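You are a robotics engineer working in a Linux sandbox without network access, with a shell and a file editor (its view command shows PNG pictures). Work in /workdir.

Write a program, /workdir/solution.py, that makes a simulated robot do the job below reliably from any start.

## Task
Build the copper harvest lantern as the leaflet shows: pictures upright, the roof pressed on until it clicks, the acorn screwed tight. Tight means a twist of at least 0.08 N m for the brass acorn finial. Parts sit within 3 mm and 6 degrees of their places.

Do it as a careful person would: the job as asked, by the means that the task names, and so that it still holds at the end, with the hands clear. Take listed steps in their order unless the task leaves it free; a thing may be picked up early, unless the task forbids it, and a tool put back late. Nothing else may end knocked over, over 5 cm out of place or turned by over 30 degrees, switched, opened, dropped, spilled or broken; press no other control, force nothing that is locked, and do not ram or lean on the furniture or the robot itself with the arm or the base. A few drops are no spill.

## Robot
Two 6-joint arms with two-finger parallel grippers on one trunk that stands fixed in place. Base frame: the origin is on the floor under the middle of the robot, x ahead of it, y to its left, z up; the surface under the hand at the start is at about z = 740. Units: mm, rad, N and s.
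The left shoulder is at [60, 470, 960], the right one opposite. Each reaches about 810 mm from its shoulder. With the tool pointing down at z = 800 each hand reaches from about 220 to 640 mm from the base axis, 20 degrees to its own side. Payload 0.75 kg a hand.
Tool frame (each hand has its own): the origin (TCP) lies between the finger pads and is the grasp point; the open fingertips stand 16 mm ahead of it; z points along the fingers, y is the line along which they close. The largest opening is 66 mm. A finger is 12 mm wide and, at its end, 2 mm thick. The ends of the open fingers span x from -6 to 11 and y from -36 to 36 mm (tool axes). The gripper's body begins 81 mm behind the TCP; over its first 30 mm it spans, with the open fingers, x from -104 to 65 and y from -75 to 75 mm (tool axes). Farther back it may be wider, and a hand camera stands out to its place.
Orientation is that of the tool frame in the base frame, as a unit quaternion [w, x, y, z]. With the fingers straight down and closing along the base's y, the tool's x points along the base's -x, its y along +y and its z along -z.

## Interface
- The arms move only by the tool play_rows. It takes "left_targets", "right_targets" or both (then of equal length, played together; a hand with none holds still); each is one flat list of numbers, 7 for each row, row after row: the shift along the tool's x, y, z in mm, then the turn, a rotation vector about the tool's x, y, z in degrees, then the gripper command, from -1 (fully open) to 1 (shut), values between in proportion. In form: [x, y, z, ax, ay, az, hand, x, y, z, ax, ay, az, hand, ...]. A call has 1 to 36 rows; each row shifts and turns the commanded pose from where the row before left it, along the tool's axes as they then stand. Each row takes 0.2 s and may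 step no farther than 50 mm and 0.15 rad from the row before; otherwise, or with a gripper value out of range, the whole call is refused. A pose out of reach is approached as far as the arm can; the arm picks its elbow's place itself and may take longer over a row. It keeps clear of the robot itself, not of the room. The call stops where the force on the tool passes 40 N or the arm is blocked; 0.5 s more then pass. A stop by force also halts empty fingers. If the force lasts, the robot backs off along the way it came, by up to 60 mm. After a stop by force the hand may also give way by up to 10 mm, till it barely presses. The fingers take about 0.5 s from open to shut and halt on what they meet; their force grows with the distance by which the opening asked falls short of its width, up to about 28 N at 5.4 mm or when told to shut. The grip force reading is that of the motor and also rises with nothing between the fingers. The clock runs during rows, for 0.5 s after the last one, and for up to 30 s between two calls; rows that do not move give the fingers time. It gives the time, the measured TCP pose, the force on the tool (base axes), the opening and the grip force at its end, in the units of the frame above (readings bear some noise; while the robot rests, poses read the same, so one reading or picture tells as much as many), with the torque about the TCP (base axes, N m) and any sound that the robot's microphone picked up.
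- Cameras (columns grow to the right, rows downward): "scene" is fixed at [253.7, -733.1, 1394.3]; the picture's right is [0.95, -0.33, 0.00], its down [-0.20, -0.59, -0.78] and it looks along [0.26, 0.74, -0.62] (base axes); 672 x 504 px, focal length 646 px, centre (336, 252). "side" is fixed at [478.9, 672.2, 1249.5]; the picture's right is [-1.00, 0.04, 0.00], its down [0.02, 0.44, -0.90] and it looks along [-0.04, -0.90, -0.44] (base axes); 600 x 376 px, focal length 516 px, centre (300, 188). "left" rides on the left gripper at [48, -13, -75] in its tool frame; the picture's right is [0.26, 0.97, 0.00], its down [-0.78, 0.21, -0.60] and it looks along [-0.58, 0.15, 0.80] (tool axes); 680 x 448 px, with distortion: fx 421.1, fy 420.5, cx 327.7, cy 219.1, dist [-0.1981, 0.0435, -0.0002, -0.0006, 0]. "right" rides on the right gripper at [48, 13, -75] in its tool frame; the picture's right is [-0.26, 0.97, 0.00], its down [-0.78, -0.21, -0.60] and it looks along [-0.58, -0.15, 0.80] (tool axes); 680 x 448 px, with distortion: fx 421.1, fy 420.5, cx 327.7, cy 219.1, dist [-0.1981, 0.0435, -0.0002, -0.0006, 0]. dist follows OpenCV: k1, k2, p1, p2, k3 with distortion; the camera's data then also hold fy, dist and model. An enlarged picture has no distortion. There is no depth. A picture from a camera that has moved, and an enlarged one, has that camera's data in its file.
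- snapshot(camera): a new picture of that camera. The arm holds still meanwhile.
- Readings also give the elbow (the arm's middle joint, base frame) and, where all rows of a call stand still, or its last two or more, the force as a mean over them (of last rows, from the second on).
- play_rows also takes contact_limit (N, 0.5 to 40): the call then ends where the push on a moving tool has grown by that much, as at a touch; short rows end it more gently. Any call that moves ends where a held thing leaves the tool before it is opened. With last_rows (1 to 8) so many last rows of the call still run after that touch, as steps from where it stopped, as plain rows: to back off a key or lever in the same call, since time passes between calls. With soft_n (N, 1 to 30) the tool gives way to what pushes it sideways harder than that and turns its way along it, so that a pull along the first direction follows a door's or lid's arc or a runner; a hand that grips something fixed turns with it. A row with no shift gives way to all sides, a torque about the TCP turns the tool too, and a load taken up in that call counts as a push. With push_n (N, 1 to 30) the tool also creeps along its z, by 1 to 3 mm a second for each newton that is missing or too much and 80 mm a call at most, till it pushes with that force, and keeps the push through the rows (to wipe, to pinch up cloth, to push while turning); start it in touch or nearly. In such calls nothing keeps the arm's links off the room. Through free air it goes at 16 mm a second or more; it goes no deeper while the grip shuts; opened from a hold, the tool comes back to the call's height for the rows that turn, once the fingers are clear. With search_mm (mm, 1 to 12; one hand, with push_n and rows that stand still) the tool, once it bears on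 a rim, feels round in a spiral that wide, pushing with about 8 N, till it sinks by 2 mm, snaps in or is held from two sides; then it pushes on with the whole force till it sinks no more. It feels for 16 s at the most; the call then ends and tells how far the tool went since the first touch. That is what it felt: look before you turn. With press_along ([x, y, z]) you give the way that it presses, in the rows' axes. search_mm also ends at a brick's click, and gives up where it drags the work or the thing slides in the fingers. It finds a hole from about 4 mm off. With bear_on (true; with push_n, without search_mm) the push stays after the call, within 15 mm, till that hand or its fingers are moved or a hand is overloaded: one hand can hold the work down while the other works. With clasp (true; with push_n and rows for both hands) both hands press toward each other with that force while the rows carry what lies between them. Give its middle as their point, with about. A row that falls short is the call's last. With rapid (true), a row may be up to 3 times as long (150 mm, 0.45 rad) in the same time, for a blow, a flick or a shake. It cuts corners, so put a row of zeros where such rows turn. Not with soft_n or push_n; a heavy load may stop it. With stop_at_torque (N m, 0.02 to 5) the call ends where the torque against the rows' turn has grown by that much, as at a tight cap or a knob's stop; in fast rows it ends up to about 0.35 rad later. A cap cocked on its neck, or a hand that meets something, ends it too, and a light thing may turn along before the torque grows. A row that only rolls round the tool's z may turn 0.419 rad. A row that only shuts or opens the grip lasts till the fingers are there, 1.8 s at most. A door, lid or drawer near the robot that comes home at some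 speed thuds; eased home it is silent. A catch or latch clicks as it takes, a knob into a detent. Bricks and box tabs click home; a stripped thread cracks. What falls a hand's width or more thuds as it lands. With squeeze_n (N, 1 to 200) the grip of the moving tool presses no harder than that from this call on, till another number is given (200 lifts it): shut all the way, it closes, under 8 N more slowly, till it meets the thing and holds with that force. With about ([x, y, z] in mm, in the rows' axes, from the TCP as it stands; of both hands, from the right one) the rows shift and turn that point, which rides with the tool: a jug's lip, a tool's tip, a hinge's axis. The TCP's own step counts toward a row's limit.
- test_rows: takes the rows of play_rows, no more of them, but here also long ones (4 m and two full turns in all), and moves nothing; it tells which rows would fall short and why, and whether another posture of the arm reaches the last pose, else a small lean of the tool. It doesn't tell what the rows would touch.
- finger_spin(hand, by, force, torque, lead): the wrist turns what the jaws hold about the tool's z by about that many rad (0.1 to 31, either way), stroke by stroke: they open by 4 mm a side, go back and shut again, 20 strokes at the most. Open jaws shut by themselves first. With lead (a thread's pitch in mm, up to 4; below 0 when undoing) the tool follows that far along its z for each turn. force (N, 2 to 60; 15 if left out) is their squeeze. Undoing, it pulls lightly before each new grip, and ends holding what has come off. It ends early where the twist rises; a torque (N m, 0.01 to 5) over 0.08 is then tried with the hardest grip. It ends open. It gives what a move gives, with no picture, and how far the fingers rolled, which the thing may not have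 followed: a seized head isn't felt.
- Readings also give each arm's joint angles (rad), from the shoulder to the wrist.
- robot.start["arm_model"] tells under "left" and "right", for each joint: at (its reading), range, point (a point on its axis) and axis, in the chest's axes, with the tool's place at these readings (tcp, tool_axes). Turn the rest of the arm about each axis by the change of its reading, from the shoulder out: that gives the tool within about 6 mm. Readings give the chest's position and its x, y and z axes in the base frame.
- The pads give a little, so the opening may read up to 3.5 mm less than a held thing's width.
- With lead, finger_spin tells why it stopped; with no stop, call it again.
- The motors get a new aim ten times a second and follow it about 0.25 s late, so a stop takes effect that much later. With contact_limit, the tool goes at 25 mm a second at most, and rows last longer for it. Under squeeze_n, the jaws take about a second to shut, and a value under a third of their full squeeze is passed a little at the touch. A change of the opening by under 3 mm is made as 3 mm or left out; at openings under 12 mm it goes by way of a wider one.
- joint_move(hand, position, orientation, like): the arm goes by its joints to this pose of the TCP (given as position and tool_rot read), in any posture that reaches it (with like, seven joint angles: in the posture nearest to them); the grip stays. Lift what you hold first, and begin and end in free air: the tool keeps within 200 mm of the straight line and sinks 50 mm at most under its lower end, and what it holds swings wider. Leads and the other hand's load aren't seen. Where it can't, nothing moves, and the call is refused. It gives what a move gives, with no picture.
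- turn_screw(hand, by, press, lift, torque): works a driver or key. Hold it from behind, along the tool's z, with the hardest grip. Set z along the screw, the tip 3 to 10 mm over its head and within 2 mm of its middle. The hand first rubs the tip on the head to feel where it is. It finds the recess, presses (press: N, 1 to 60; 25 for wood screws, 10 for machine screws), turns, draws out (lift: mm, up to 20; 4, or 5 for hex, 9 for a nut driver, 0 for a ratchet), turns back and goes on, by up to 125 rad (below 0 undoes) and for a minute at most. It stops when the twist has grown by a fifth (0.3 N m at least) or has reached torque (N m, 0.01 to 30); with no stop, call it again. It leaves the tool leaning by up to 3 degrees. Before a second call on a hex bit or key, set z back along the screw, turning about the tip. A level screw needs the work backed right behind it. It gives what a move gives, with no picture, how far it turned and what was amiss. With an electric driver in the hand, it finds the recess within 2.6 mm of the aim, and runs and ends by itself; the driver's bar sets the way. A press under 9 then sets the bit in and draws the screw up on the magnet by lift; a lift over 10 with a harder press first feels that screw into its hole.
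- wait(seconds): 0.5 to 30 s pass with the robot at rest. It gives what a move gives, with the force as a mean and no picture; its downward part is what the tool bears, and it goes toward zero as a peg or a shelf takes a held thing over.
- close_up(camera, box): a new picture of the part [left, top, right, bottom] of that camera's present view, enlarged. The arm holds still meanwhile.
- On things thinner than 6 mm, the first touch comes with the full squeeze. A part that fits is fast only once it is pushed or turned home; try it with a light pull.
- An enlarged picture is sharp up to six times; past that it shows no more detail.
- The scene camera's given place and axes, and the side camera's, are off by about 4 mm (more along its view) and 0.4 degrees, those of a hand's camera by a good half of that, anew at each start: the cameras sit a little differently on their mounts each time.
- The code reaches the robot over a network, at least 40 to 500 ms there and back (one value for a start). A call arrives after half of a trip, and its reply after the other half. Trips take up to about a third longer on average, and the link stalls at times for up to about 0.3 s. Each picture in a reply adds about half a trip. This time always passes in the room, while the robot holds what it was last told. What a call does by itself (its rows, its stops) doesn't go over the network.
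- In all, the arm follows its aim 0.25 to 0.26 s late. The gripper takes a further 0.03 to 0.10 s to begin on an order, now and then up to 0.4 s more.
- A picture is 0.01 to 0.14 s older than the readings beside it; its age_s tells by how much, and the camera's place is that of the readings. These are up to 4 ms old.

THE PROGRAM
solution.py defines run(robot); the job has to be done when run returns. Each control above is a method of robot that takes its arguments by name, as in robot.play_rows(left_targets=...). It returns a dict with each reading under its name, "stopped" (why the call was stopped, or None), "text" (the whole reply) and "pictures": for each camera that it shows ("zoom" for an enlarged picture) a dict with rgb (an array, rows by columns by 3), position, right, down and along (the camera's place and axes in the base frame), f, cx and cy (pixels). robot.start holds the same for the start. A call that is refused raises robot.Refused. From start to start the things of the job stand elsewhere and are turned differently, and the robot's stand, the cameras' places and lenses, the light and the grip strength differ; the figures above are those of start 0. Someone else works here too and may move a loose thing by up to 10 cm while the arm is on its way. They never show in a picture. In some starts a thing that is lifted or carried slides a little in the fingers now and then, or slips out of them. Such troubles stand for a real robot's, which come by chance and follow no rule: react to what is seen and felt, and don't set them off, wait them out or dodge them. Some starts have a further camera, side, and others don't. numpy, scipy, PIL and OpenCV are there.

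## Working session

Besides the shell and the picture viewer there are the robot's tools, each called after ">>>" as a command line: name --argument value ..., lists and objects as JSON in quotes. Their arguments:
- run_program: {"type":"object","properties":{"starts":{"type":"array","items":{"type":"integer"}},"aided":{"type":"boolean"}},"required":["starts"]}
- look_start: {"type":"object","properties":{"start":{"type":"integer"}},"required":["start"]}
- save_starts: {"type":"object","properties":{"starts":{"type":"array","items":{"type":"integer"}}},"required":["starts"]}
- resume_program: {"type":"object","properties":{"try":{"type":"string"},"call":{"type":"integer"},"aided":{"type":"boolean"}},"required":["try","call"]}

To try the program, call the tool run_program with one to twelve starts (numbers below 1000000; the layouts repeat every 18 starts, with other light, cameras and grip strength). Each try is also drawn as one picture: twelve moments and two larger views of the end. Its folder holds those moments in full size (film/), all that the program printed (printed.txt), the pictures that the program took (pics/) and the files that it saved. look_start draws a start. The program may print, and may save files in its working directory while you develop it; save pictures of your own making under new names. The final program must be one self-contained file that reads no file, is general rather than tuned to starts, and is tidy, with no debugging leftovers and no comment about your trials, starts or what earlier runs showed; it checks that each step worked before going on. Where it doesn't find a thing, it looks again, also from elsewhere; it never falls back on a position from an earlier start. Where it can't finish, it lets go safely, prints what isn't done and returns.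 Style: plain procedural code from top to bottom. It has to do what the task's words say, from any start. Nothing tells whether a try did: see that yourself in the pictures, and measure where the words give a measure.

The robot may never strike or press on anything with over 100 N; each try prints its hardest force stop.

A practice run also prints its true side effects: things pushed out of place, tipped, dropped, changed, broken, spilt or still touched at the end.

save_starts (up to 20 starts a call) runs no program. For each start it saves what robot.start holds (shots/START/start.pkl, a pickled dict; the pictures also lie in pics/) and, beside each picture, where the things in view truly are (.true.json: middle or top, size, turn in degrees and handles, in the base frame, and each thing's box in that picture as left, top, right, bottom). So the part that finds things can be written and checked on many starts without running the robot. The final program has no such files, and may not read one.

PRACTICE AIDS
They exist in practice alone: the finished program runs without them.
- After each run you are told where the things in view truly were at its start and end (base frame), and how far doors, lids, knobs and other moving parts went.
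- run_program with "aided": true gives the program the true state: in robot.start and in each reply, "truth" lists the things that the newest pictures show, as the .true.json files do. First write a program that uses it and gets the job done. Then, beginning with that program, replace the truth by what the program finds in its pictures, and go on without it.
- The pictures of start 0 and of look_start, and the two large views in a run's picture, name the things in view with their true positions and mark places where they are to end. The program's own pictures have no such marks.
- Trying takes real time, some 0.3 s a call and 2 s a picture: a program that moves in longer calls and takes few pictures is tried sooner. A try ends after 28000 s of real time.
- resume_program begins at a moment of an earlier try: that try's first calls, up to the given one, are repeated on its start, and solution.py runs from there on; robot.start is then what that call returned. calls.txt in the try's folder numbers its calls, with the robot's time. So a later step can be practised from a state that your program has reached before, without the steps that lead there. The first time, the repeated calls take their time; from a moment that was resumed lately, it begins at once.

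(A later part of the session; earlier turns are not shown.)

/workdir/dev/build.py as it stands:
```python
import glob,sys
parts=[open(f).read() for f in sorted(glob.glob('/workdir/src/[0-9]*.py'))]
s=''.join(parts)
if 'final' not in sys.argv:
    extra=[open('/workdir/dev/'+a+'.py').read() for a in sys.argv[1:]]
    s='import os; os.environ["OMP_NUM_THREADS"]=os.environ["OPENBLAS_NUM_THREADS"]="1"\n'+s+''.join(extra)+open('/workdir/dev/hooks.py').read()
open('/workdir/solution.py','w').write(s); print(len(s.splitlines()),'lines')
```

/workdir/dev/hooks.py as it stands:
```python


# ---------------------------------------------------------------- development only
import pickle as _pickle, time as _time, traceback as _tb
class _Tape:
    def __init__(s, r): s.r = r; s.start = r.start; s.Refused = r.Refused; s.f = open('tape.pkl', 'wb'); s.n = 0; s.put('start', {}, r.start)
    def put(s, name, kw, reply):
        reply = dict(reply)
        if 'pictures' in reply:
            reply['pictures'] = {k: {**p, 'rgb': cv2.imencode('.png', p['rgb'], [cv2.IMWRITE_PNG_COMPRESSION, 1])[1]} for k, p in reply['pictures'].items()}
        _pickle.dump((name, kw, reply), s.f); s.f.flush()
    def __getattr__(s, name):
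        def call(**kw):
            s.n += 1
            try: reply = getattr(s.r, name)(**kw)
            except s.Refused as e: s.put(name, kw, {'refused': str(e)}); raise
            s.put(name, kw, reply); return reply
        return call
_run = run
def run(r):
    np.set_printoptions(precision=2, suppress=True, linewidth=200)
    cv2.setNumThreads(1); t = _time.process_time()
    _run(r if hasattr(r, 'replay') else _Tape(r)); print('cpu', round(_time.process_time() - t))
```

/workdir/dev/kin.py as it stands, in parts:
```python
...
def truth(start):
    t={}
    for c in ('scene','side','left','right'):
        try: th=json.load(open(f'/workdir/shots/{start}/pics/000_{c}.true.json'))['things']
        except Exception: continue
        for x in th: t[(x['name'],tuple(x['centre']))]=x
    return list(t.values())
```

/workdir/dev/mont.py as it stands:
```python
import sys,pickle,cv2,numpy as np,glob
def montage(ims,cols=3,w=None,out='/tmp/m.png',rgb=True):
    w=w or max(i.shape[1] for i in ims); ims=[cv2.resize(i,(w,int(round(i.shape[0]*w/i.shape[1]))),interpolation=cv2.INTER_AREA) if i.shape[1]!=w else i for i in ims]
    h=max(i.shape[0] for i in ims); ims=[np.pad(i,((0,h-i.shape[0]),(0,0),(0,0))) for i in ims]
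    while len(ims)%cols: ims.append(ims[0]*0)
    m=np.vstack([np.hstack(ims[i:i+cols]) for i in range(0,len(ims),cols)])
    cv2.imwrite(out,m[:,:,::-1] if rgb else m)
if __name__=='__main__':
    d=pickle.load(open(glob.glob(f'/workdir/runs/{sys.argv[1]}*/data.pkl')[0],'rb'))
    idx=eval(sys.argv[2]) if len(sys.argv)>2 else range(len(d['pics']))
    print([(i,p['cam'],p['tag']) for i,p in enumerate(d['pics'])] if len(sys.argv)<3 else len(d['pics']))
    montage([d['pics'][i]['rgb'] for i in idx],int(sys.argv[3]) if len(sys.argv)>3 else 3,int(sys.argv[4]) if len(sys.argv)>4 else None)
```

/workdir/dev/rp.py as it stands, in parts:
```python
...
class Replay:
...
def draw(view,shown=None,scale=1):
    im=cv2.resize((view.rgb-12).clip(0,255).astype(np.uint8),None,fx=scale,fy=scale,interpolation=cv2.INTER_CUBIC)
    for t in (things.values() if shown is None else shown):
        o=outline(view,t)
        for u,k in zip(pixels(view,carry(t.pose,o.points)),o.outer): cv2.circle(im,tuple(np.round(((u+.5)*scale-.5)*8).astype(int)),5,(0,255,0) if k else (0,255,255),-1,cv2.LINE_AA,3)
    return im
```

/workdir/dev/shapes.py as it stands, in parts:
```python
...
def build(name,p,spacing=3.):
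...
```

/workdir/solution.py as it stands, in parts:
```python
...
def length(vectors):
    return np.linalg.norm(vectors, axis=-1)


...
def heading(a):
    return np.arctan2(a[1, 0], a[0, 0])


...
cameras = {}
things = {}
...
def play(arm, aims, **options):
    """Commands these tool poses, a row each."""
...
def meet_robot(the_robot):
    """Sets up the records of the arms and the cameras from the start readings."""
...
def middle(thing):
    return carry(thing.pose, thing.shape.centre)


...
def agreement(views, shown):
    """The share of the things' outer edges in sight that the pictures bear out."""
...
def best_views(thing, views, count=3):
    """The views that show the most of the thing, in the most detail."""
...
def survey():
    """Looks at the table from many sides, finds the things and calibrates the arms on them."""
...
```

>>> run_program --starts '[0,1,2,3,4,5,6,7,8]'

```text
start 0: the program ran to its end; ended at 91 s after 34 calls; force stops 0; side effects: none; picture: runs/012_start0/film.png
truly, at the start (base frame, mm): copper lantern frame middle [433.0, -64.0, 804.0], turned -108.0 degrees; slim flameless candle middle [303.0, -191.0, 787.0], turned 74.0 degrees; red berry ring middle [483.0, 68.0, 746.0], turned 41.0 degrees; wide pumpkin pane middle [543.0, -274.0, 803.0], turned -110.0 degrees; wide pumpkin pane middle [471.0, -248.0, 803.0], turned -110.0 degrees; narrow leaf pane middle [507.0, -261.0, 803.0], turned -110.0 degrees; narrow leaf pane middle [436.0, -234.0, 803.0], turned -110.0 degrees; copper lantern roof middle [625.0, 83.0, 772.0], turned -98.0 degrees; brass acorn finial middle [638.0, -207.0, 752.0], turned 47.0 degrees; pane holder middle [491.0, -255.0, 752.0], turned -110.0 degrees
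truly, at the end (base frame, mm): copper lantern frame middle [433.0, -64.0, 804.0], turned -108.0 degrees; slim flameless candle middle [303.0, -191.0, 787.0], turned 74.0 degrees; red berry ring middle [483.0, 68.0, 746.0], turned 41.0 degrees; wide pumpkin pane middle [543.0, -274.0, 803.0], turned -110.0 degrees; wide pumpkin pane middle [471.0, -248.0, 803.0], turned -110.0 degrees; narrow leaf pane middle [507.0, -261.0, 803.0], turned -110.0 degrees; narrow leaf pane middle [436.0, -234.0, 803.0], turned -110.0 degrees; copper lantern roof middle [625.0, 83.0, 772.0], turned -98.0 degrees; brass acorn finial middle [638.0, -207.0, 752.0], turned 47.0 degrees
cpu 11

start 1: the program ran to its end; ended at 98 s after 34 calls; force stops 0; side effects: none; picture: runs/012_start1/film.png
truly, at the start (base frame, mm): copper lantern frame middle [458.0, 52.0, 804.0], turned -42.0 degrees; slim flameless candle middle [276.0, 93.0, 787.0], turned -42.0 degrees; red berry ring middle [551.0, 213.0, 746.0], turned 6.0 degrees; wide pumpkin pane middle [588.0, -102.0, 803.0], turned -81.0 degrees; wide pumpkin pane middle [513.0, -113.0, 803.0], turned -81.0 degrees; narrow leaf pane middle [550.0, -107.0, 803.0], turned -81.0 degrees; narrow leaf pane middle [475.0, -119.0, 803.0], turned -81.0 degrees; copper lantern roof middle [536.0, 405.0, 772.0], turned -162.0 degrees; brass acorn finial middle [579.0, 22.0, 752.0], turned 39.0 degrees
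truly, at the end (base frame, mm): copper lantern frame middle [458.0, 52.0, 804.0], turned -42.0 degrees; slim flameless candle middle [276.0, 93.0, 787.0], turned -42.0 degrees; red berry ring middle [551.0, 213.0, 746.0], turned 6.0 degrees; wide pumpkin pane middle [588.0, -102.0, 803.0], turned -81.0 degrees; wide pumpkin pane middle [513.0, -113.0, 803.0], turned -81.0 degrees; narrow leaf pane middle [550.0, -107.0, 803.0], turned -81.0 degrees; narrow leaf pane middle [475.0, -119.0, 803.0], turned -81.0 degrees; copper lantern roof middle [536.0, 405.0, 772.0], turned -162.0 degrees; brass acorn finial middle [579.0, 22.0, 752.0], turned 39.0 degrees
cpu 9

start 2: the program ran to its end; ended at 104 s after 34 calls; force stops 0; side effects: none; picture: runs/012_start2/film.png
truly, at the start (base frame, mm): copper lantern frame middle [476.0, 32.0, 804.0], turned 67.0 degrees; slim flameless candle middle [333.0, 217.0, 787.0], turned -83.0 degrees; red berry ring middle [333.0, -15.0, 746.0], turned -74.0 degrees; wide pumpkin pane middle [471.0, -141.0, 803.0], turned -97.0 degrees; wide pumpkin pane middle [396.0, -133.0, 803.0], turned -97.0 degrees; narrow leaf pane middle [433.0, -137.0, 803.0], turned -97.0 degrees; narrow leaf pane middle [358.0, -128.0, 803.0], turned -97.0 degrees; copper lantern roof middle [485.0, 267.0, 772.0], turned 151.0 degrees; brass acorn finial middle [574.0, -119.0, 752.0], turned 55.0 degrees; pane holder middle [417.0, -135.0, 752.0], turned -97.0 degrees
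truly, at the end (base frame, mm): copper lantern frame middle [476.0, 32.0, 804.0], turned 67.0 degrees; slim flameless candle middle [333.0, 217.0, 787.0], turned -83.0 degrees; red berry ring middle [333.0, -15.0, 746.0], turned -74.0 degrees; wide pumpkin pane middle [471.0, -141.0, 803.0], turned -97.0 degrees; wide pumpkin pane middle [396.0, -133.0, 803.0], turned -97.0 degrees; narrow leaf pane middle [433.0, -137.0, 803.0], turned -97.0 degrees; narrow leaf pane middle [358.0, -128.0, 803.0], turned -97.0 degrees; copper lantern roof middle [485.0, 267.0, 772.0], turned 151.0 degrees; brass acorn finial middle [574.0, -119.0, 752.0], turned 55.0 degrees
cpu 11

start 3: the program ran to its end; ended at 94 s after 34 calls; force stops 0; side effects: none; picture: runs/012_start3/film.png
truly, at the start (base frame, mm): copper lantern frame middle [329.0, 78.0, 804.0], turned 114.0 degrees; slim flameless candle middle [545.0, -132.0, 787.0], turned 30.0 degrees; red berry ring middle [403.0, -146.0, 746.0], turned -143.0 degrees; wide pumpkin pane middle [606.0, -299.0, 803.0], turned -99.0 degrees; wide pumpkin pane middle [531.0, -288.0, 803.0], turned -99.0 degrees; narrow leaf pane middle [568.0, -293.0, 803.0], turned -99.0 degrees; narrow leaf pane middle [493.0, -282.0, 803.0], turned -99.0 degrees; copper lantern roof middle [556.0, 107.0, 772.0], turned -75.0 degrees; brass acorn finial middle [464.0, -45.0, 752.0], turned -86.0 degrees
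truly, at the end (base frame, mm): copper lantern frame middle [329.0, 78.0, 804.0], turned 114.0 degrees; slim flameless candle middle [545.0, -132.0, 787.0], turned 30.0 degrees; red berry ring middle [403.0, -146.0, 746.0], turned -143.0 degrees; wide pumpkin pane middle [606.0, -299.0, 803.0], turned -99.0 degrees; wide pumpkin pane middle [531.0, -288.0, 803.0], turned -99.0 degrees; narrow leaf pane middle [568.0, -293.0, 803.0], turned -99.0 degrees; narrow leaf pane middle [493.0, -282.0, 803.0], turned -99.0 degrees; copper lantern roof middle [556.0, 107.0, 772.0], turned -75.0 degrees; brass acorn finial middle [464.0, -45.0, 752.0], turned -86.0 degrees
cpu 12

start 4: the program ran to its end; ended at 98 s after 34 calls; force stops 0; side effects: none; picture: runs/012_start4/film.png
truly, at the start (base frame, mm): copper lantern frame middle [586.0, -120.0, 804.0], turned 34.0 degrees; slim flameless candle middle [446.0, -115.0, 787.0], turned -41.0 degrees; red berry ring middle [356.0, 189.0, 746.0], turned -36.0 degrees; wide pumpkin pane middle [579.0, -284.0, 803.0], turned -74.0 degrees; wide pumpkin pane middle [506.0, -304.0, 803.0], turned -74.0 degrees; narrow leaf pane middle [542.0, -294.0, 803.0], turned -74.0 degrees; narrow leaf pane middle [469.0, -315.0, 803.0], turned -74.0 degrees; copper lantern roof middle [541.0, 175.0, 772.0], turned 152.0 degrees; brass acorn finial middle [418.0, 7.0, 752.0], turned -177.0 degrees; pane holder middle [526.0, -299.0, 752.0], turned -74.0 degrees
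truly, at the end (base frame, mm): copper lantern frame middle [586.0, -120.0, 804.0], turned 34.0 degrees; slim flameless candle middle [446.0, -115.0, 787.0], turned -41.0 degrees; red berry ring middle [356.0, 189.0, 746.0], turned -36.0 degrees; wide pumpkin pane middle [579.0, -284.0, 803.0], turned -74.0 degrees; wide pumpkin pane middle [506.0, -304.0, 803.0], turned -74.0 degrees; narrow leaf pane middle [542.0, -294.0, 803.0], turned -74.0 degrees; narrow leaf pane middle [469.0, -315.0, 803.0], turned -74.0 degrees; copper lantern roof middle [541.0, 175.0, 772.0], turned 152.0 degrees; brass acorn finial middle [418.0, 7.0, 752.0], turned -177.0 degrees
cpu 10

start 5: the program ran to its end; ended at 108 s after 34 calls; force stops 0; side effects: none; picture: runs/012_start5/film.png
truly, at the start (base frame, mm): copper lantern frame middle [407.0, 41.0, 804.0], turned -132.0 degrees; slim flameless candle middle [601.0, -100.0, 787.0], turned 83.0 degrees; red berry ring middle [374.0, 259.0, 746.0], turned -169.0 degrees; wide pumpkin pane middle [448.0, -189.0, 803.0], turned -115.0 degrees; wide pumpkin pane middle [379.0, -157.0, 803.0], turned -115.0 degrees; narrow leaf pane middle [413.0, -173.0, 803.0], turned -115.0 degrees; narrow leaf pane middle [344.0, -141.0, 803.0], turned -115.0 degrees; copper lantern roof middle [608.0, 277.0, 772.0], turned 67.0 degrees; brass acorn finial middle [576.0, 42.0, 752.0], turned -139.0 degrees; pane holder middle [398.0, -166.0, 752.0], turned -115.0 degrees
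truly, at the end (base frame, mm): copper lantern frame middle [407.0, 41.0, 804.0], turned -132.0 degrees; slim flameless candle middle [601.0, -100.0, 787.0], turned 83.0 degrees; red berry ring middle [374.0, 259.0, 746.0], turned -169.0 degrees; wide pumpkin pane middle [448.0, -189.0, 803.0], turned -115.0 degrees; wide pumpkin pane middle [379.0, -157.0, 803.0], turned -115.0 degrees; narrow leaf pane middle [413.0, -173.0, 803.0], turned -115.0 degrees; narrow leaf pane middle [344.0, -141.0, 803.0], turned -115.0 degrees; copper lantern roof middle [608.0, 277.0, 772.0], turned 67.0 degrees; brass acorn finial middle [576.0, 42.0, 752.0], turned -139.0 degrees
cpu 9

start 6: the program ran to its end; ended at 108 s after 34 calls; force stops 0; side effects: none; picture: runs/012_start6/film.png
truly, at the start (base frame, mm): copper lantern frame middle [501.0, 47.0, 804.0], turned -84.0 degrees; slim flameless candle middle [566.0, -207.0, 787.0], turned 51.0 degrees; red berry ring middle [495.0, 190.0, 746.0], turned -21.0 degrees; wide pumpkin pane middle [457.0, -183.0, 803.0], turned -77.0 degrees; wide pumpkin pane middle [383.0, -200.0, 803.0], turned -77.0 degrees; narrow leaf pane middle [420.0, -192.0, 803.0], turned -77.0 degrees; narrow leaf pane middle [346.0, -209.0, 803.0], turned -77.0 degrees; copper lantern roof middle [360.0, 67.0, 772.0], turned 82.0 degrees; brass acorn finial middle [430.0, -75.0, 752.0], turned -124.0 degrees; pane holder middle [403.0, -196.0, 752.0], turned -77.0 degrees
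truly, at the end (base frame, mm): copper lantern frame middle [501.0, 47.0, 804.0], turned -84.0 degrees; slim flameless candle middle [566.0, -207.0, 787.0], turned 51.0 degrees; red berry ring middle [495.0, 190.0, 746.0], turned -21.0 degrees; wide pumpkin pane middle [457.0, -183.0, 803.0], turned -77.0 degrees; wide pumpkin pane middle [383.0, -200.0, 803.0], turned -77.0 degrees; narrow leaf pane middle [420.0, -192.0, 803.0], turned -77.0 degrees; narrow leaf pane middle [346.0, -209.0, 803.0], turned -77.0 degrees; copper lantern roof middle [360.0, 67.0, 772.0], turned 82.0 degrees; brass acorn finial middle [430.0, -75.0, 752.0], turned -124.0 degrees
cpu 14

start 7: the program ran to its end; ended at 95 s after 34 calls; force stops 0; side effects: none; picture: runs/012_start7/film.png
truly, at the start (base frame, mm): copper lantern frame middle [331.0, 145.0, 804.0], turned 14.0 degrees; slim flameless candle middle [593.0, 433.0, 787.0], turned 77.0 degrees; red berry ring middle [382.0, 301.0, 746.0], turned -141.0 degrees; wide pumpkin pane middle [531.0, -104.0, 803.0], turned -124.0 degrees; wide pumpkin pane middle [468.0, -61.0, 803.0], turned -124.0 degrees; narrow leaf pane middle [499.0, -82.0, 803.0], turned -124.0 degrees; narrow leaf pane middle [437.0, -39.0, 803.0], turned -124.0 degrees; copper lantern roof middle [554.0, 260.0, 772.0], turned -117.0 degrees; brass acorn finial middle [597.0, 118.0, 752.0], turned -15.0 degrees; pane holder middle [485.0, -73.0, 752.0], turned -124.0 degrees
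truly, at the end (base frame, mm): copper lantern frame middle [331.0, 145.0, 804.0], turned 14.0 degrees; slim flameless candle middle [593.0, 433.0, 787.0], turned 77.0 degrees; red berry ring middle [382.0, 301.0, 746.0], turned -141.0 degrees; wide pumpkin pane middle [531.0, -104.0, 803.0], turned -124.0 degrees; wide pumpkin pane middle [468.0, -61.0, 803.0], turned -124.0 degrees; narrow leaf pane middle [499.0, -82.0, 803.0], turned -124.0 degrees; narrow leaf pane middle [437.0, -39.0, 803.0], turned -124.0 degrees; copper lantern roof middle [554.0, 260.0, 772.0], turned -117.0 degrees; brass acorn finial middle [597.0, 118.0, 752.0], turned -15.0 degrees
cpu 10

start 8: the program ran to its end; ended at 93 s after 34 calls; force stops 0; side effects: none; picture: runs/012_start8/film.png
truly, at the start (base frame, mm): copper lantern frame middle [641.0, 336.0, 804.0], turned 30.0 degrees; slim flameless candle middle [640.0, -31.0, 787.0], turned 99.0 degrees; red berry ring middle [454.0, 206.0, 746.0], turned -143.0 degrees; wide pumpkin pane middle [533.0, -150.0, 803.0], turned -92.0 degrees; wide pumpkin pane middle [457.0, -148.0, 803.0], turned -92.0 degrees; narrow leaf pane middle [495.0, -149.0, 803.0], turned -92.0 degrees; narrow leaf pane middle [419.0, -147.0, 803.0], turned -92.0 degrees; copper lantern roof middle [382.0, 51.0, 772.0], turned -4.0 degrees; brass acorn finial middle [371.0, 248.0, 752.0], turned 92.0 degrees
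truly, at the end (base frame, mm): copper lantern frame middle [641.0, 336.0, 804.0], turned 30.0 degrees; slim flameless candle middle [640.0, -31.0, 787.0], turned 99.0 degrees; red berry ring middle [454.0, 206.0, 746.0], turned -143.0 degrees; wide pumpkin pane middle [533.0, -150.0, 803.0], turned -92.0 degrees; wide pumpkin pane middle [457.0, -148.0, 803.0], turned -92.0 degrees; narrow leaf pane middle [495.0, -149.0, 803.0], turned -92.0 degrees; narrow leaf pane middle [419.0, -147.0, 803.0], turned -92.0 degrees; copper lantern roof middle [382.0, 51.0, 772.0], turned -4.0 degrees; brass acorn finial middle [371.0, 248.0, 752.0], turned 92.0 degrees
cpu 11
```

>>> run_program --starts '[9,10,11,12,13,14,15,16,17]'

```text
start 9: the program ran to its end; ended at 93 s after 34 calls; force stops 0; side effects: none; picture: runs/013_start9/film.png
truly, at the start (base frame, mm): copper lantern frame middle [356.0, 41.0, 804.0], turned 162.0 degrees; slim flameless candle middle [510.0, 150.0, 787.0], turned 163.0 degrees; red berry ring middle [305.0, 226.0, 746.0], turned -93.0 degrees; wide pumpkin pane middle [632.0, -29.0, 803.0], turned -105.0 degrees; wide pumpkin pane middle [559.0, -9.0, 803.0], turned -105.0 degrees; narrow leaf pane middle [596.0, -19.0, 803.0], turned -105.0 degrees; narrow leaf pane middle [522.0, 1.0, 803.0], turned -105.0 degrees; copper lantern roof middle [502.0, 301.0, 772.0], turned 78.0 degrees; brass acorn finial middle [540.0, -179.0, 752.0], turned -154.0 degrees; pane holder middle [579.0, -15.0, 752.0], turned -105.0 degrees
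truly, at the end (base frame, mm): copper lantern frame middle [356.0, 41.0, 804.0], turned 162.0 degrees; slim flameless candle middle [510.0, 150.0, 787.0], turned 163.0 degrees; red berry ring middle [305.0, 226.0, 746.0], turned -93.0 degrees; wide pumpkin pane middle [632.0, -29.0, 803.0], turned -105.0 degrees; wide pumpkin pane middle [559.0, -9.0, 803.0], turned -105.0 degrees; narrow leaf pane middle [596.0, -19.0, 803.0], turned -105.0 degrees; narrow leaf pane middle [522.0, 1.0, 803.0], turned -105.0 degrees; copper lantern roof middle [502.0, 301.0, 772.0], turned 78.0 degrees; brass acorn finial middle [540.0, -179.0, 752.0], turned -154.0 degrees
cpu 12

start 10: the program ran to its end; ended at 97 s after 34 calls; force stops 0; side effects: none; picture: runs/013_start10/film.png
truly, at the start (base frame, mm): copper lantern frame middle [550.0, -1.0, 804.0], turned -77.0 degrees; slim flameless candle middle [424.0, 32.0, 787.0], turned 144.0 degrees; red berry ring middle [435.0, 136.0, 746.0], turned -27.0 degrees; wide pumpkin pane middle [481.0, -189.0, 803.0], turned -75.0 degrees; wide pumpkin pane middle [407.0, -209.0, 803.0], turned -75.0 degrees; narrow leaf pane middle [444.0, -199.0, 803.0], turned -75.0 degrees; narrow leaf pane middle [371.0, -219.0, 803.0], turned -75.0 degrees; copper lantern roof middle [504.0, 331.0, 772.0], turned -144.0 degrees; brass acorn finial middle [358.0, -66.0, 752.0], turned -127.0 degrees; pane holder middle [428.0, -203.0, 752.0], turned -75.0 degrees
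truly, at the end (base frame, mm): copper lantern frame middle [550.0, -1.0, 804.0], turned -77.0 degrees; slim flameless candle middle [424.0, 32.0, 787.0], turned 144.0 degrees; red berry ring middle [435.0, 136.0, 746.0], turned -27.0 degrees; wide pumpkin pane middle [481.0, -189.0, 803.0], turned -75.0 degrees; wide pumpkin pane middle [407.0, -209.0, 803.0], turned -75.0 degrees; narrow leaf pane middle [444.0, -199.0, 803.0], turned -75.0 degrees; narrow leaf pane middle [371.0, -219.0, 803.0], turned -75.0 degrees; copper lantern roof middle [504.0, 331.0, 772.0], turned -144.0 degrees; brass acorn finial middle [358.0, -66.0, 752.0], turned -127.0 degrees
cpu 9

start 11: the program ran to its end; ended at 106 s after 34 calls; force stops 0; side effects: none; picture: runs/013_start11/film.png
truly, at the start (base frame, mm): copper lantern frame middle [417.0, 94.0, 804.0], turned -7.0 degrees; slim flameless candle middle [439.0, 196.0, 787.0], turned -61.0 degrees; red berry ring middle [552.0, 71.0, 746.0], turned 139.0 degrees; wide pumpkin pane middle [563.0, -113.0, 803.0], turned -93.0 degrees; wide pumpkin pane middle [487.0, -109.0, 803.0], turned -93.0 degrees; narrow leaf pane middle [525.0, -111.0, 803.0], turned -93.0 degrees; narrow leaf pane middle [449.0, -106.0, 803.0], turned -93.0 degrees; copper lantern roof middle [615.0, 299.0, 772.0], turned -79.0 degrees; brass acorn finial middle [306.0, 149.0, 752.0], turned 177.0 degrees; pane holder middle [508.0, -110.0, 752.0], turned -93.0 degrees
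truly, at the end (base frame, mm): copper lantern frame middle [417.0, 94.0, 804.0], turned -7.0 degrees; slim flameless candle middle [439.0, 196.0, 787.0], turned -61.0 degrees; red berry ring middle [552.0, 71.0, 746.0], turned 139.0 degrees; wide pumpkin pane middle [563.0, -113.0, 803.0], turned -93.0 degrees; wide pumpkin pane middle [487.0, -109.0, 803.0], turned -93.0 degrees; narrow leaf pane middle [525.0, -111.0, 803.0], turned -93.0 degrees; narrow leaf pane middle [449.0, -106.0, 803.0], turned -93.0 degrees; copper lantern roof middle [615.0, 299.0, 772.0], turned -79.0 degrees; brass acorn finial middle [306.0, 149.0, 752.0], turned 177.0 degrees
cpu 18

start 12: the program ran to its end; ended at 93 s after 34 calls; force stops 0; side effects: none; picture: runs/013_start12/film.png
truly, at the start (base frame, mm): copper lantern frame middle [252.0, 204.0, 804.0], turned -33.0 degrees; slim flameless candle middle [456.0, 231.0, 787.0], turned -135.0 degrees; red berry ring middle [601.0, 304.0, 746.0], turned 2.0 degrees; wide pumpkin pane middle [448.0, 12.0, 803.0], turned -93.0 degrees; wide pumpkin pane middle [372.0, 15.0, 803.0], turned -93.0 degrees; narrow leaf pane middle [410.0, 13.0, 803.0], turned -93.0 degrees; narrow leaf pane middle [334.0, 17.0, 803.0], turned -93.0 degrees; copper lantern roof middle [369.0, 450.0, 772.0], turned -173.0 degrees; brass acorn finial middle [596.0, 72.0, 752.0], turned 97.0 degrees; pane holder middle [393.0, 14.0, 752.0], turned -93.0 degrees
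truly, at the end (base frame, mm): copper lantern frame middle [252.0, 204.0, 804.0], turned -33.0 degrees; slim flameless candle middle [456.0, 231.0, 787.0], turned -135.0 degrees; red berry ring middle [601.0, 304.0, 746.0], turned 2.0 degrees; wide pumpkin pane middle [448.0, 12.0, 803.0], turned -93.0 degrees; wide pumpkin pane middle [372.0, 15.0, 803.0], turned -93.0 degrees; narrow leaf pane middle [410.0, 13.0, 803.0], turned -93.0 degrees; narrow leaf pane middle [334.0, 17.0, 803.0], turned -93.0 degrees; copper lantern roof middle [369.0, 450.0, 772.0], turned -173.0 degrees; brass acorn finial middle [596.0, 72.0, 752.0], turned 97.0 degrees
cpu 12

start 13: the program ran to its end; ended at 95 s after 34 calls; force stops 0; side effects: none; picture: runs/013_start13/film.png
truly, at the start (base frame, mm): copper lantern frame middle [563.0, 38.0, 804.0], turned -13.0 degrees; slim flameless candle middle [284.0, 20.0, 787.0], turned -95.0 degrees; red berry ring middle [432.0, 227.0, 746.0], turned 146.0 degrees; wide pumpkin pane middle [471.0, -188.0, 803.0], turned -79.0 degrees; wide pumpkin pane middle [397.0, -203.0, 803.0], turned -79.0 degrees; narrow leaf pane middle [434.0, -195.0, 803.0], turned -79.0 degrees; narrow leaf pane middle [359.0, -210.0, 803.0], turned -79.0 degrees; copper lantern roof middle [589.0, 267.0, 772.0], turned -148.0 degrees; brass acorn finial middle [390.0, 94.0, 752.0], turned 94.0 degrees; pane holder middle [417.0, -198.0, 752.0], turned -79.0 degrees
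truly, at the end (base frame, mm): copper lantern frame middle [563.0, 38.0, 804.0], turned -13.0 degrees; slim flameless candle middle [284.0, 20.0, 787.0], turned -95.0 degrees; red berry ring middle [432.0, 227.0, 746.0], turned 146.0 degrees; wide pumpkin pane middle [471.0, -188.0, 803.0], turned -79.0 degrees; wide pumpkin pane middle [397.0, -203.0, 803.0], turned -79.0 degrees; narrow leaf pane middle [434.0, -195.0, 803.0], turned -79.0 degrees; narrow leaf pane middle [359.0, -210.0, 803.0], turned -79.0 degrees; copper lantern roof middle [589.0, 267.0, 772.0], turned -148.0 degrees; brass acorn finial middle [390.0, 94.0, 752.0], turned 94.0 degrees
cpu 8

start 14: the program ran to its end; ended at 94 s after 34 calls; force stops 0; side effects: none; picture: runs/013_start14/film.png
truly, at the start (base frame, mm): copper lantern frame middle [313.0, -72.0, 804.0], turned 141.0 degrees; slim flameless candle middle [633.0, 304.0, 787.0], turned -134.0 degrees; red berry ring middle [492.0, 293.0, 746.0], turned 152.0 degrees; wide pumpkin pane middle [558.0, -236.0, 803.0], turned -119.0 degrees; wide pumpkin pane middle [492.0, -200.0, 803.0], turned -119.0 degrees; narrow leaf pane middle [525.0, -218.0, 803.0], turned -119.0 degrees; narrow leaf pane middle [458.0, -181.0, 803.0], turned -119.0 degrees; copper lantern roof middle [514.0, 91.0, 772.0], turned -142.0 degrees; brass acorn finial middle [407.0, 154.0, 752.0], turned -147.0 degrees
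truly, at the end (base frame, mm): copper lantern frame middle [313.0, -72.0, 804.0], turned 141.0 degrees; slim flameless candle middle [633.0, 304.0, 787.0], turned -134.0 degrees; red berry ring middle [492.0, 293.0, 746.0], turned 152.0 degrees; wide pumpkin pane middle [558.0, -236.0, 803.0], turned -119.0 degrees; wide pumpkin pane middle [492.0, -200.0, 803.0], turned -119.0 degrees; narrow leaf pane middle [525.0, -218.0, 803.0], turned -119.0 degrees; narrow leaf pane middle [458.0, -181.0, 803.0], turned -119.0 degrees; copper lantern roof middle [514.0, 91.0, 772.0], turned -142.0 degrees; brass acorn finial middle [407.0, 154.0, 752.0], turned -147.0 degrees
cpu 8

start 15: the program ran to its end; ended at 101 s after 34 calls; force stops 0; side effects: none; picture: runs/013_start15/film.png
truly, at the start (base frame, mm): copper lantern frame middle [583.0, 141.0, 804.0], turned -63.0 degrees; slim flameless candle middle [460.0, 178.0, 787.0], turned -43.0 degrees; red berry ring middle [315.0, 242.0, 746.0], turned -48.0 degrees; wide pumpkin pane middle [546.0, -70.0, 803.0], turned -58.0 degrees; wide pumpkin pane middle [482.0, -110.0, 803.0], turned -58.0 degrees; narrow leaf pane middle [514.0, -90.0, 803.0], turned -58.0 degrees; narrow leaf pane middle [450.0, -130.0, 803.0], turned -58.0 degrees; copper lantern roof middle [404.0, 444.0, 772.0], turned 108.0 degrees; brass acorn finial middle [319.0, 63.0, 752.0], turned -121.0 degrees; pane holder middle [500.0, -99.0, 752.0], turned -58.0 degrees
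truly, at the end (base frame, mm): copper lantern frame middle [583.0, 141.0, 804.0], turned -63.0 degrees; slim flameless candle middle [460.0, 178.0, 787.0], turned -43.0 degrees; red berry ring middle [315.0, 242.0, 746.0], turned -48.0 degrees; wide pumpkin pane middle [546.0, -70.0, 803.0], turned -58.0 degrees; wide pumpkin pane middle [482.0, -110.0, 803.0], turned -58.0 degrees; narrow leaf pane middle [514.0, -90.0, 803.0], turned -58.0 degrees; narrow leaf pane middle [450.0, -130.0, 803.0], turned -58.0 degrees; copper lantern roof middle [404.0, 444.0, 772.0], turned 108.0 degrees; brass acorn finial middle [319.0, 63.0, 752.0], turned -121.0 degrees
cpu 9

start 16: the program ran to its end; ended at 91 s after 34 calls; force stops 0; side effects: none; picture: runs/013_start16/film.png
truly, at the start (base frame, mm): copper lantern frame middle [518.0, 60.0, 804.0], turned -113.0 degrees; slim flameless candle middle [279.0, -70.0, 787.0], turned 122.0 degrees; red berry ring middle [284.0, 6.0, 746.0], turned -7.0 degrees; wide pumpkin pane middle [600.0, -169.0, 803.0], turned -99.0 degrees; wide pumpkin pane middle [525.0, -157.0, 803.0], turned -99.0 degrees; narrow leaf pane middle [562.0, -163.0, 803.0], turned -99.0 degrees; narrow leaf pane middle [487.0, -151.0, 803.0], turned -99.0 degrees; copper lantern roof middle [349.0, 205.0, 772.0], turned -161.0 degrees; brass acorn finial middle [299.0, -139.0, 752.0], turned -115.0 degrees; pane holder middle [546.0, -160.0, 752.0], turned -99.0 degrees
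truly, at the end (base frame, mm): copper lantern frame middle [518.0, 60.0, 804.0], turned -113.0 degrees; slim flameless candle middle [279.0, -70.0, 787.0], turned 122.0 degrees; red berry ring middle [284.0, 6.0, 746.0], turned -7.0 degrees; wide pumpkin pane middle [600.0, -169.0, 803.0], turned -99.0 degrees; wide pumpkin pane middle [525.0, -157.0, 803.0], turned -99.0 degrees; narrow leaf pane middle [562.0, -163.0, 803.0], turned -99.0 degrees; narrow leaf pane middle [487.0, -151.0, 803.0], turned -99.0 degrees; copper lantern roof middle [349.0, 205.0, 772.0], turned -161.0 degrees; brass acorn finial middle [299.0, -139.0, 752.0], turned -115.0 degrees
cpu 10

start 17: the program ran to its end; ended at 101 s after 34 calls; force stops 0; side effects: none; picture: runs/013_start17/film.png
truly, at the start (base frame, mm): copper lantern frame middle [409.0, 48.0, 804.0], turned -67.0 degrees; slim flameless candle middle [581.0, -10.0, 787.0], turned 112.0 degrees; red berry ring middle [357.0, 366.0, 746.0], turned -91.0 degrees; wide pumpkin pane middle [636.0, -117.0, 803.0], turned -67.0 degrees; wide pumpkin pane middle [565.0, -146.0, 803.0], turned -67.0 degrees; narrow leaf pane middle [600.0, -131.0, 803.0], turned -67.0 degrees; narrow leaf pane middle [530.0, -160.0, 803.0], turned -67.0 degrees; copper lantern roof middle [593.0, 282.0, 772.0], turned -39.0 degrees; brass acorn finial middle [596.0, 115.0, 752.0], turned -169.0 degrees
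truly, at the end (base frame, mm): copper lantern frame middle [409.0, 48.0, 804.0], turned -67.0 degrees; slim flameless candle middle [581.0, -10.0, 787.0], turned 112.0 degrees; red berry ring middle [357.0, 366.0, 746.0], turned -91.0 degrees; wide pumpkin pane middle [636.0, -117.0, 803.0], turned -67.0 degrees; wide pumpkin pane middle [565.0, -146.0, 803.0], turned -67.0 degrees; narrow leaf pane middle [600.0, -131.0, 803.0], turned -67.0 degrees; narrow leaf pane middle [530.0, -160.0, 803.0], turned -67.0 degrees; copper lantern roof middle [593.0, 282.0, 772.0], turned -39.0 degrees; brass acorn finial middle [596.0, 115.0, 752.0], turned -169.0 degrees
cpu 11
```

```bash
cd /workdir
cd dev; cat > ev.py <<'E'
from rp import *
KEY={'frame':'frame','roof':'roof','holder':'holder','candle':'candle','ring':'ring','acorn':'finial'}
def check(st):
    T=truth(st%18); out=[]; d=[]
    for n,t in things.items():
        c=[x for x in T if (x['name'].split()[-1]==KEY.get(t.kind) or x['name'].startswith(t.kind))]
        if not c: continue
        x=min(c,key=lambda x:length(np.array(x['centre'])-middle(t))); e=(middle(t)-x['centre'])[:2]
        ey=(np.degrees(heading(t.pose))-x['yaw']+90)%180-90 if t.shape.turns else 0
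        d.append((t.kind,e,ey))
    m=np.median([e for _,e,_ in d],0)
    return f'n={len(things)} off{m} '+' '.join(f'{k[:3]}{length(e-m):.1f}'+(f'/{y:.1f}' if y else '') for k,e,y in d)
if __name__=='__main__':
  for st in eval(sys.argv[1]):
    t=time.time(); r=Replay(f'01{2+(st>8)}_start{st}'+'/'[:0]) if 0 else Replay(f'/workdir/runs/01{2+(st>8)}_start{st}')
    _f=find; log=[]
    def find(n,k,v,*a):
        ok=_f(n,k,v,*a); log.append(f'{n[:3]}{int(ok)}'); return ok
    meet_robot(r); views=survey(); find=_f
    print(st,round(time.time()-t),'s',*log,check(st))
    print('   agree',np.array([agreement(best_views(t,views),[t]) for t in things.values()]),'play',np.array([length(v.play.value/v.play.sigma) for v in views]).round(1),flush=True)
    pickle.dump((things,{k:c.error.value for k,c in cameras.items()}) if 0 else ({n:(t.kind,t.pose,t.where) for n,t in things.items()},{k:c.error.value for k,c in cameras.items()}),open(f'/tmp/lay{st}.pkl','wb'))
E
(python3 ev.py "range(0,4)" > /tmp/a.txt 2>&1 &  python3 ev.py "range(4,8)" > /tmp/b.txt 2>&1; wait); cat /tmp/a.txt /tmp/b.txt
```

```text
Traceback (most recent call last):
  File "/workdir/dev/ev.py", line 15, in <module>
    t=time.time(); r=Replay(f'01{2+(st>8)}_start{st}'+'/'[:0]) if 0 else Replay(f'/workdir/runs/01{2+(st>8)}_start{st}')
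                                                                         ~~~~~~^^^^^^^^^^^^^^^^^^^^^^^^^^^^^^^^^^^^^^^^^
  File "/workdir/dev/rp.py", line 21, in __init__
    def __init__(s,d,stop=None): s.t=load_tape(d); s.n=0; s.start=decode(s.t[0][2]); s.stop=stop
                                     ~~~~~~~~~^^^
  File "/workdir/dev/rp.py", line 11, in load_tape
    f=open(glob.glob(f'/workdir/runs/{d}*/tape.pkl')[0] if '/' not in d else d+'/tape.pkl','rb'); out=[]
FileNotFoundError: [Errno 2] No such file or directory: '/workdir/runs/012_start0/tape.pkl'
Traceback (most recent call last):
  File "/workdir/dev/ev.py", line 15, in <module>
    t=time.time(); r=Replay(f'01{2+(st>8)}_start{st}'+'/'[:0]) if 0 else Replay(f'/workdir/runs/01{2+(st>8)}_start{st}')
                                                                         ~~~~~~^^^^^^^^^^^^^^^^^^^^^^^^^^^^^^^^^^^^^^^^^
  File "/workdir/dev/rp.py", line 21, in __init__
    def __init__(s,d,stop=None): s.t=load_tape(d); s.n=0; s.start=decode(s.t[0][2]); s.stop=stop
                                     ~~~~~~~~~^^^
  File "/workdir/dev/rp.py", line 11, in load_tape
    f=open(glob.glob(f'/workdir/runs/{d}*/tape.pkl')[0] if '/' not in d else d+'/tape.pkl','rb'); out=[]
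FileNotFoundError: [Errno 2] No such file or directory: '/workdir/runs/012_start4/tape.pkl'
```

```bash
cd /workdir; ls; ls runs; ls -la runs/012_start0 runs/011* | head -60; cat dev/hooks.py; cat dev/build.py; wc -l src/*
```

```text
dev
pics
runs
shots
solution.py
src
start0
002_start16
003_start16
004_start3
005_start3
006_start2
006_start5
007_start2
008_start2
008_start3
009_start2
009_start3
010_start2
010_start3
011_start2
012_start0
012_start1
012_start2
012_start3
012_start4
012_start5
012_start6
012_start7
012_start8
013_start10
013_start11
013_start12
013_start13
013_start14
013_start15
013_start16
013_start17
013_start9
runs/011_start2:
total 1160
drwxr-xr-x  4 agent agent    4096 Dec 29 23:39 .
drwxr-xr-x 34 agent agent    4096 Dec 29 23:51 ..
-rw-r--r--  1 agent agent    1212 Jan  1  1970 calls.txt
drwxr-xr-x  2 agent agent    4096 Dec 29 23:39 film
-rw-r--r--  1 agent agent 1153576 Jan  1  1970 film.png
drwxr-xr-x  2 agent agent    4096 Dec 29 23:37 pics
-rw-r--r--  1 agent agent    6560 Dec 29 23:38 printed.txt
-rw-r--r--  1 agent agent    1427 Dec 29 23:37 solution.py

runs/012_start0:
total 1256
drwxr-xr-x  4 agent agent    4096 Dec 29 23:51 .
drwxr-xr-x 34 agent agent    4096 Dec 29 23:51 ..
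-rw-r--r--  1 agent agent     657 Jan  1  1970 calls.txt
drwxr-xr-x  2 agent agent    4096 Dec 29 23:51 film
-rw-r--r--  1 agent agent 1213796 Jan  1  1970 film.png
drwxr-xr-x  2 agent agent    4096 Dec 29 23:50 pics
-rw-r--r--  1 agent agent       7 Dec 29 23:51 printed.txt
-rw-r--r--  1 agent agent   42258 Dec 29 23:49 solution.py


# ---------------------------------------------------------------- development only
import pickle as _pickle, time as _time, traceback as _tb
class _Tape:
    def __init__(s, r): s.r = r; s.start = r.start; s.Refused = r.Refused; s.f = open('tape.pkl', 'wb'); s.n = 0; s.put('start', {}, r.start)
    def put(s, name, kw, reply):
        reply = dict(reply)
        if 'pictures' in reply:
            reply['pictures'] = {k: {**p, 'rgb': cv2.imencode('.png', p['rgb'], [cv2.IMWRITE_PNG_COMPRESSION, 1])[1]} for k, p in reply['pictures'].items()}
        _pickle.dump((name, kw, reply), s.f); s.f.flush()
    def __getattr__(s, name):
        def call(**kw):
            s.n += 1
            try: reply = getattr(s.r, name)(**kw)
            except s.Refused as e: s.put(name, kw, {'refused': str(e)}); raise
            s.put(name, kw, reply); return reply
        return call
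_run = run
def run(r):
    np.set_printoptions(precision=2, suppress=True, linewidth=200)
    cv2.setNumThreads(1); t = _time.process_time()
    _run(r if hasattr(r, 'replay') else _Tape(r)); print('cpu', round(_time.process_time() - t))
import glob,sys
parts=[open(f).read() for f in sorted(glob.glob('/workdir/src/[0-9]*.py'))]
s=''.join(parts)
if 'final' not in sys.argv:
    extra=[open('/workdir/dev/'+a+'.py').read() for a in sys.argv[1:]]
    s='import os; os.environ["OMP_NUM_THREADS"]=os.environ["OPENBLAS_NUM_THREADS"]="1"\n'+s+''.join(extra)+open('/workdir/dev/hooks.py').read()
open('/workdir/solution.py','w').write(s); print(len(s.splitlines()),'lines')
   86 src/10_geometry.py
  216 src/20_arms.py
  149 src/30_shapes.py
  344 src/40_vision.py
  107 src/60_survey.py
  902 total
```

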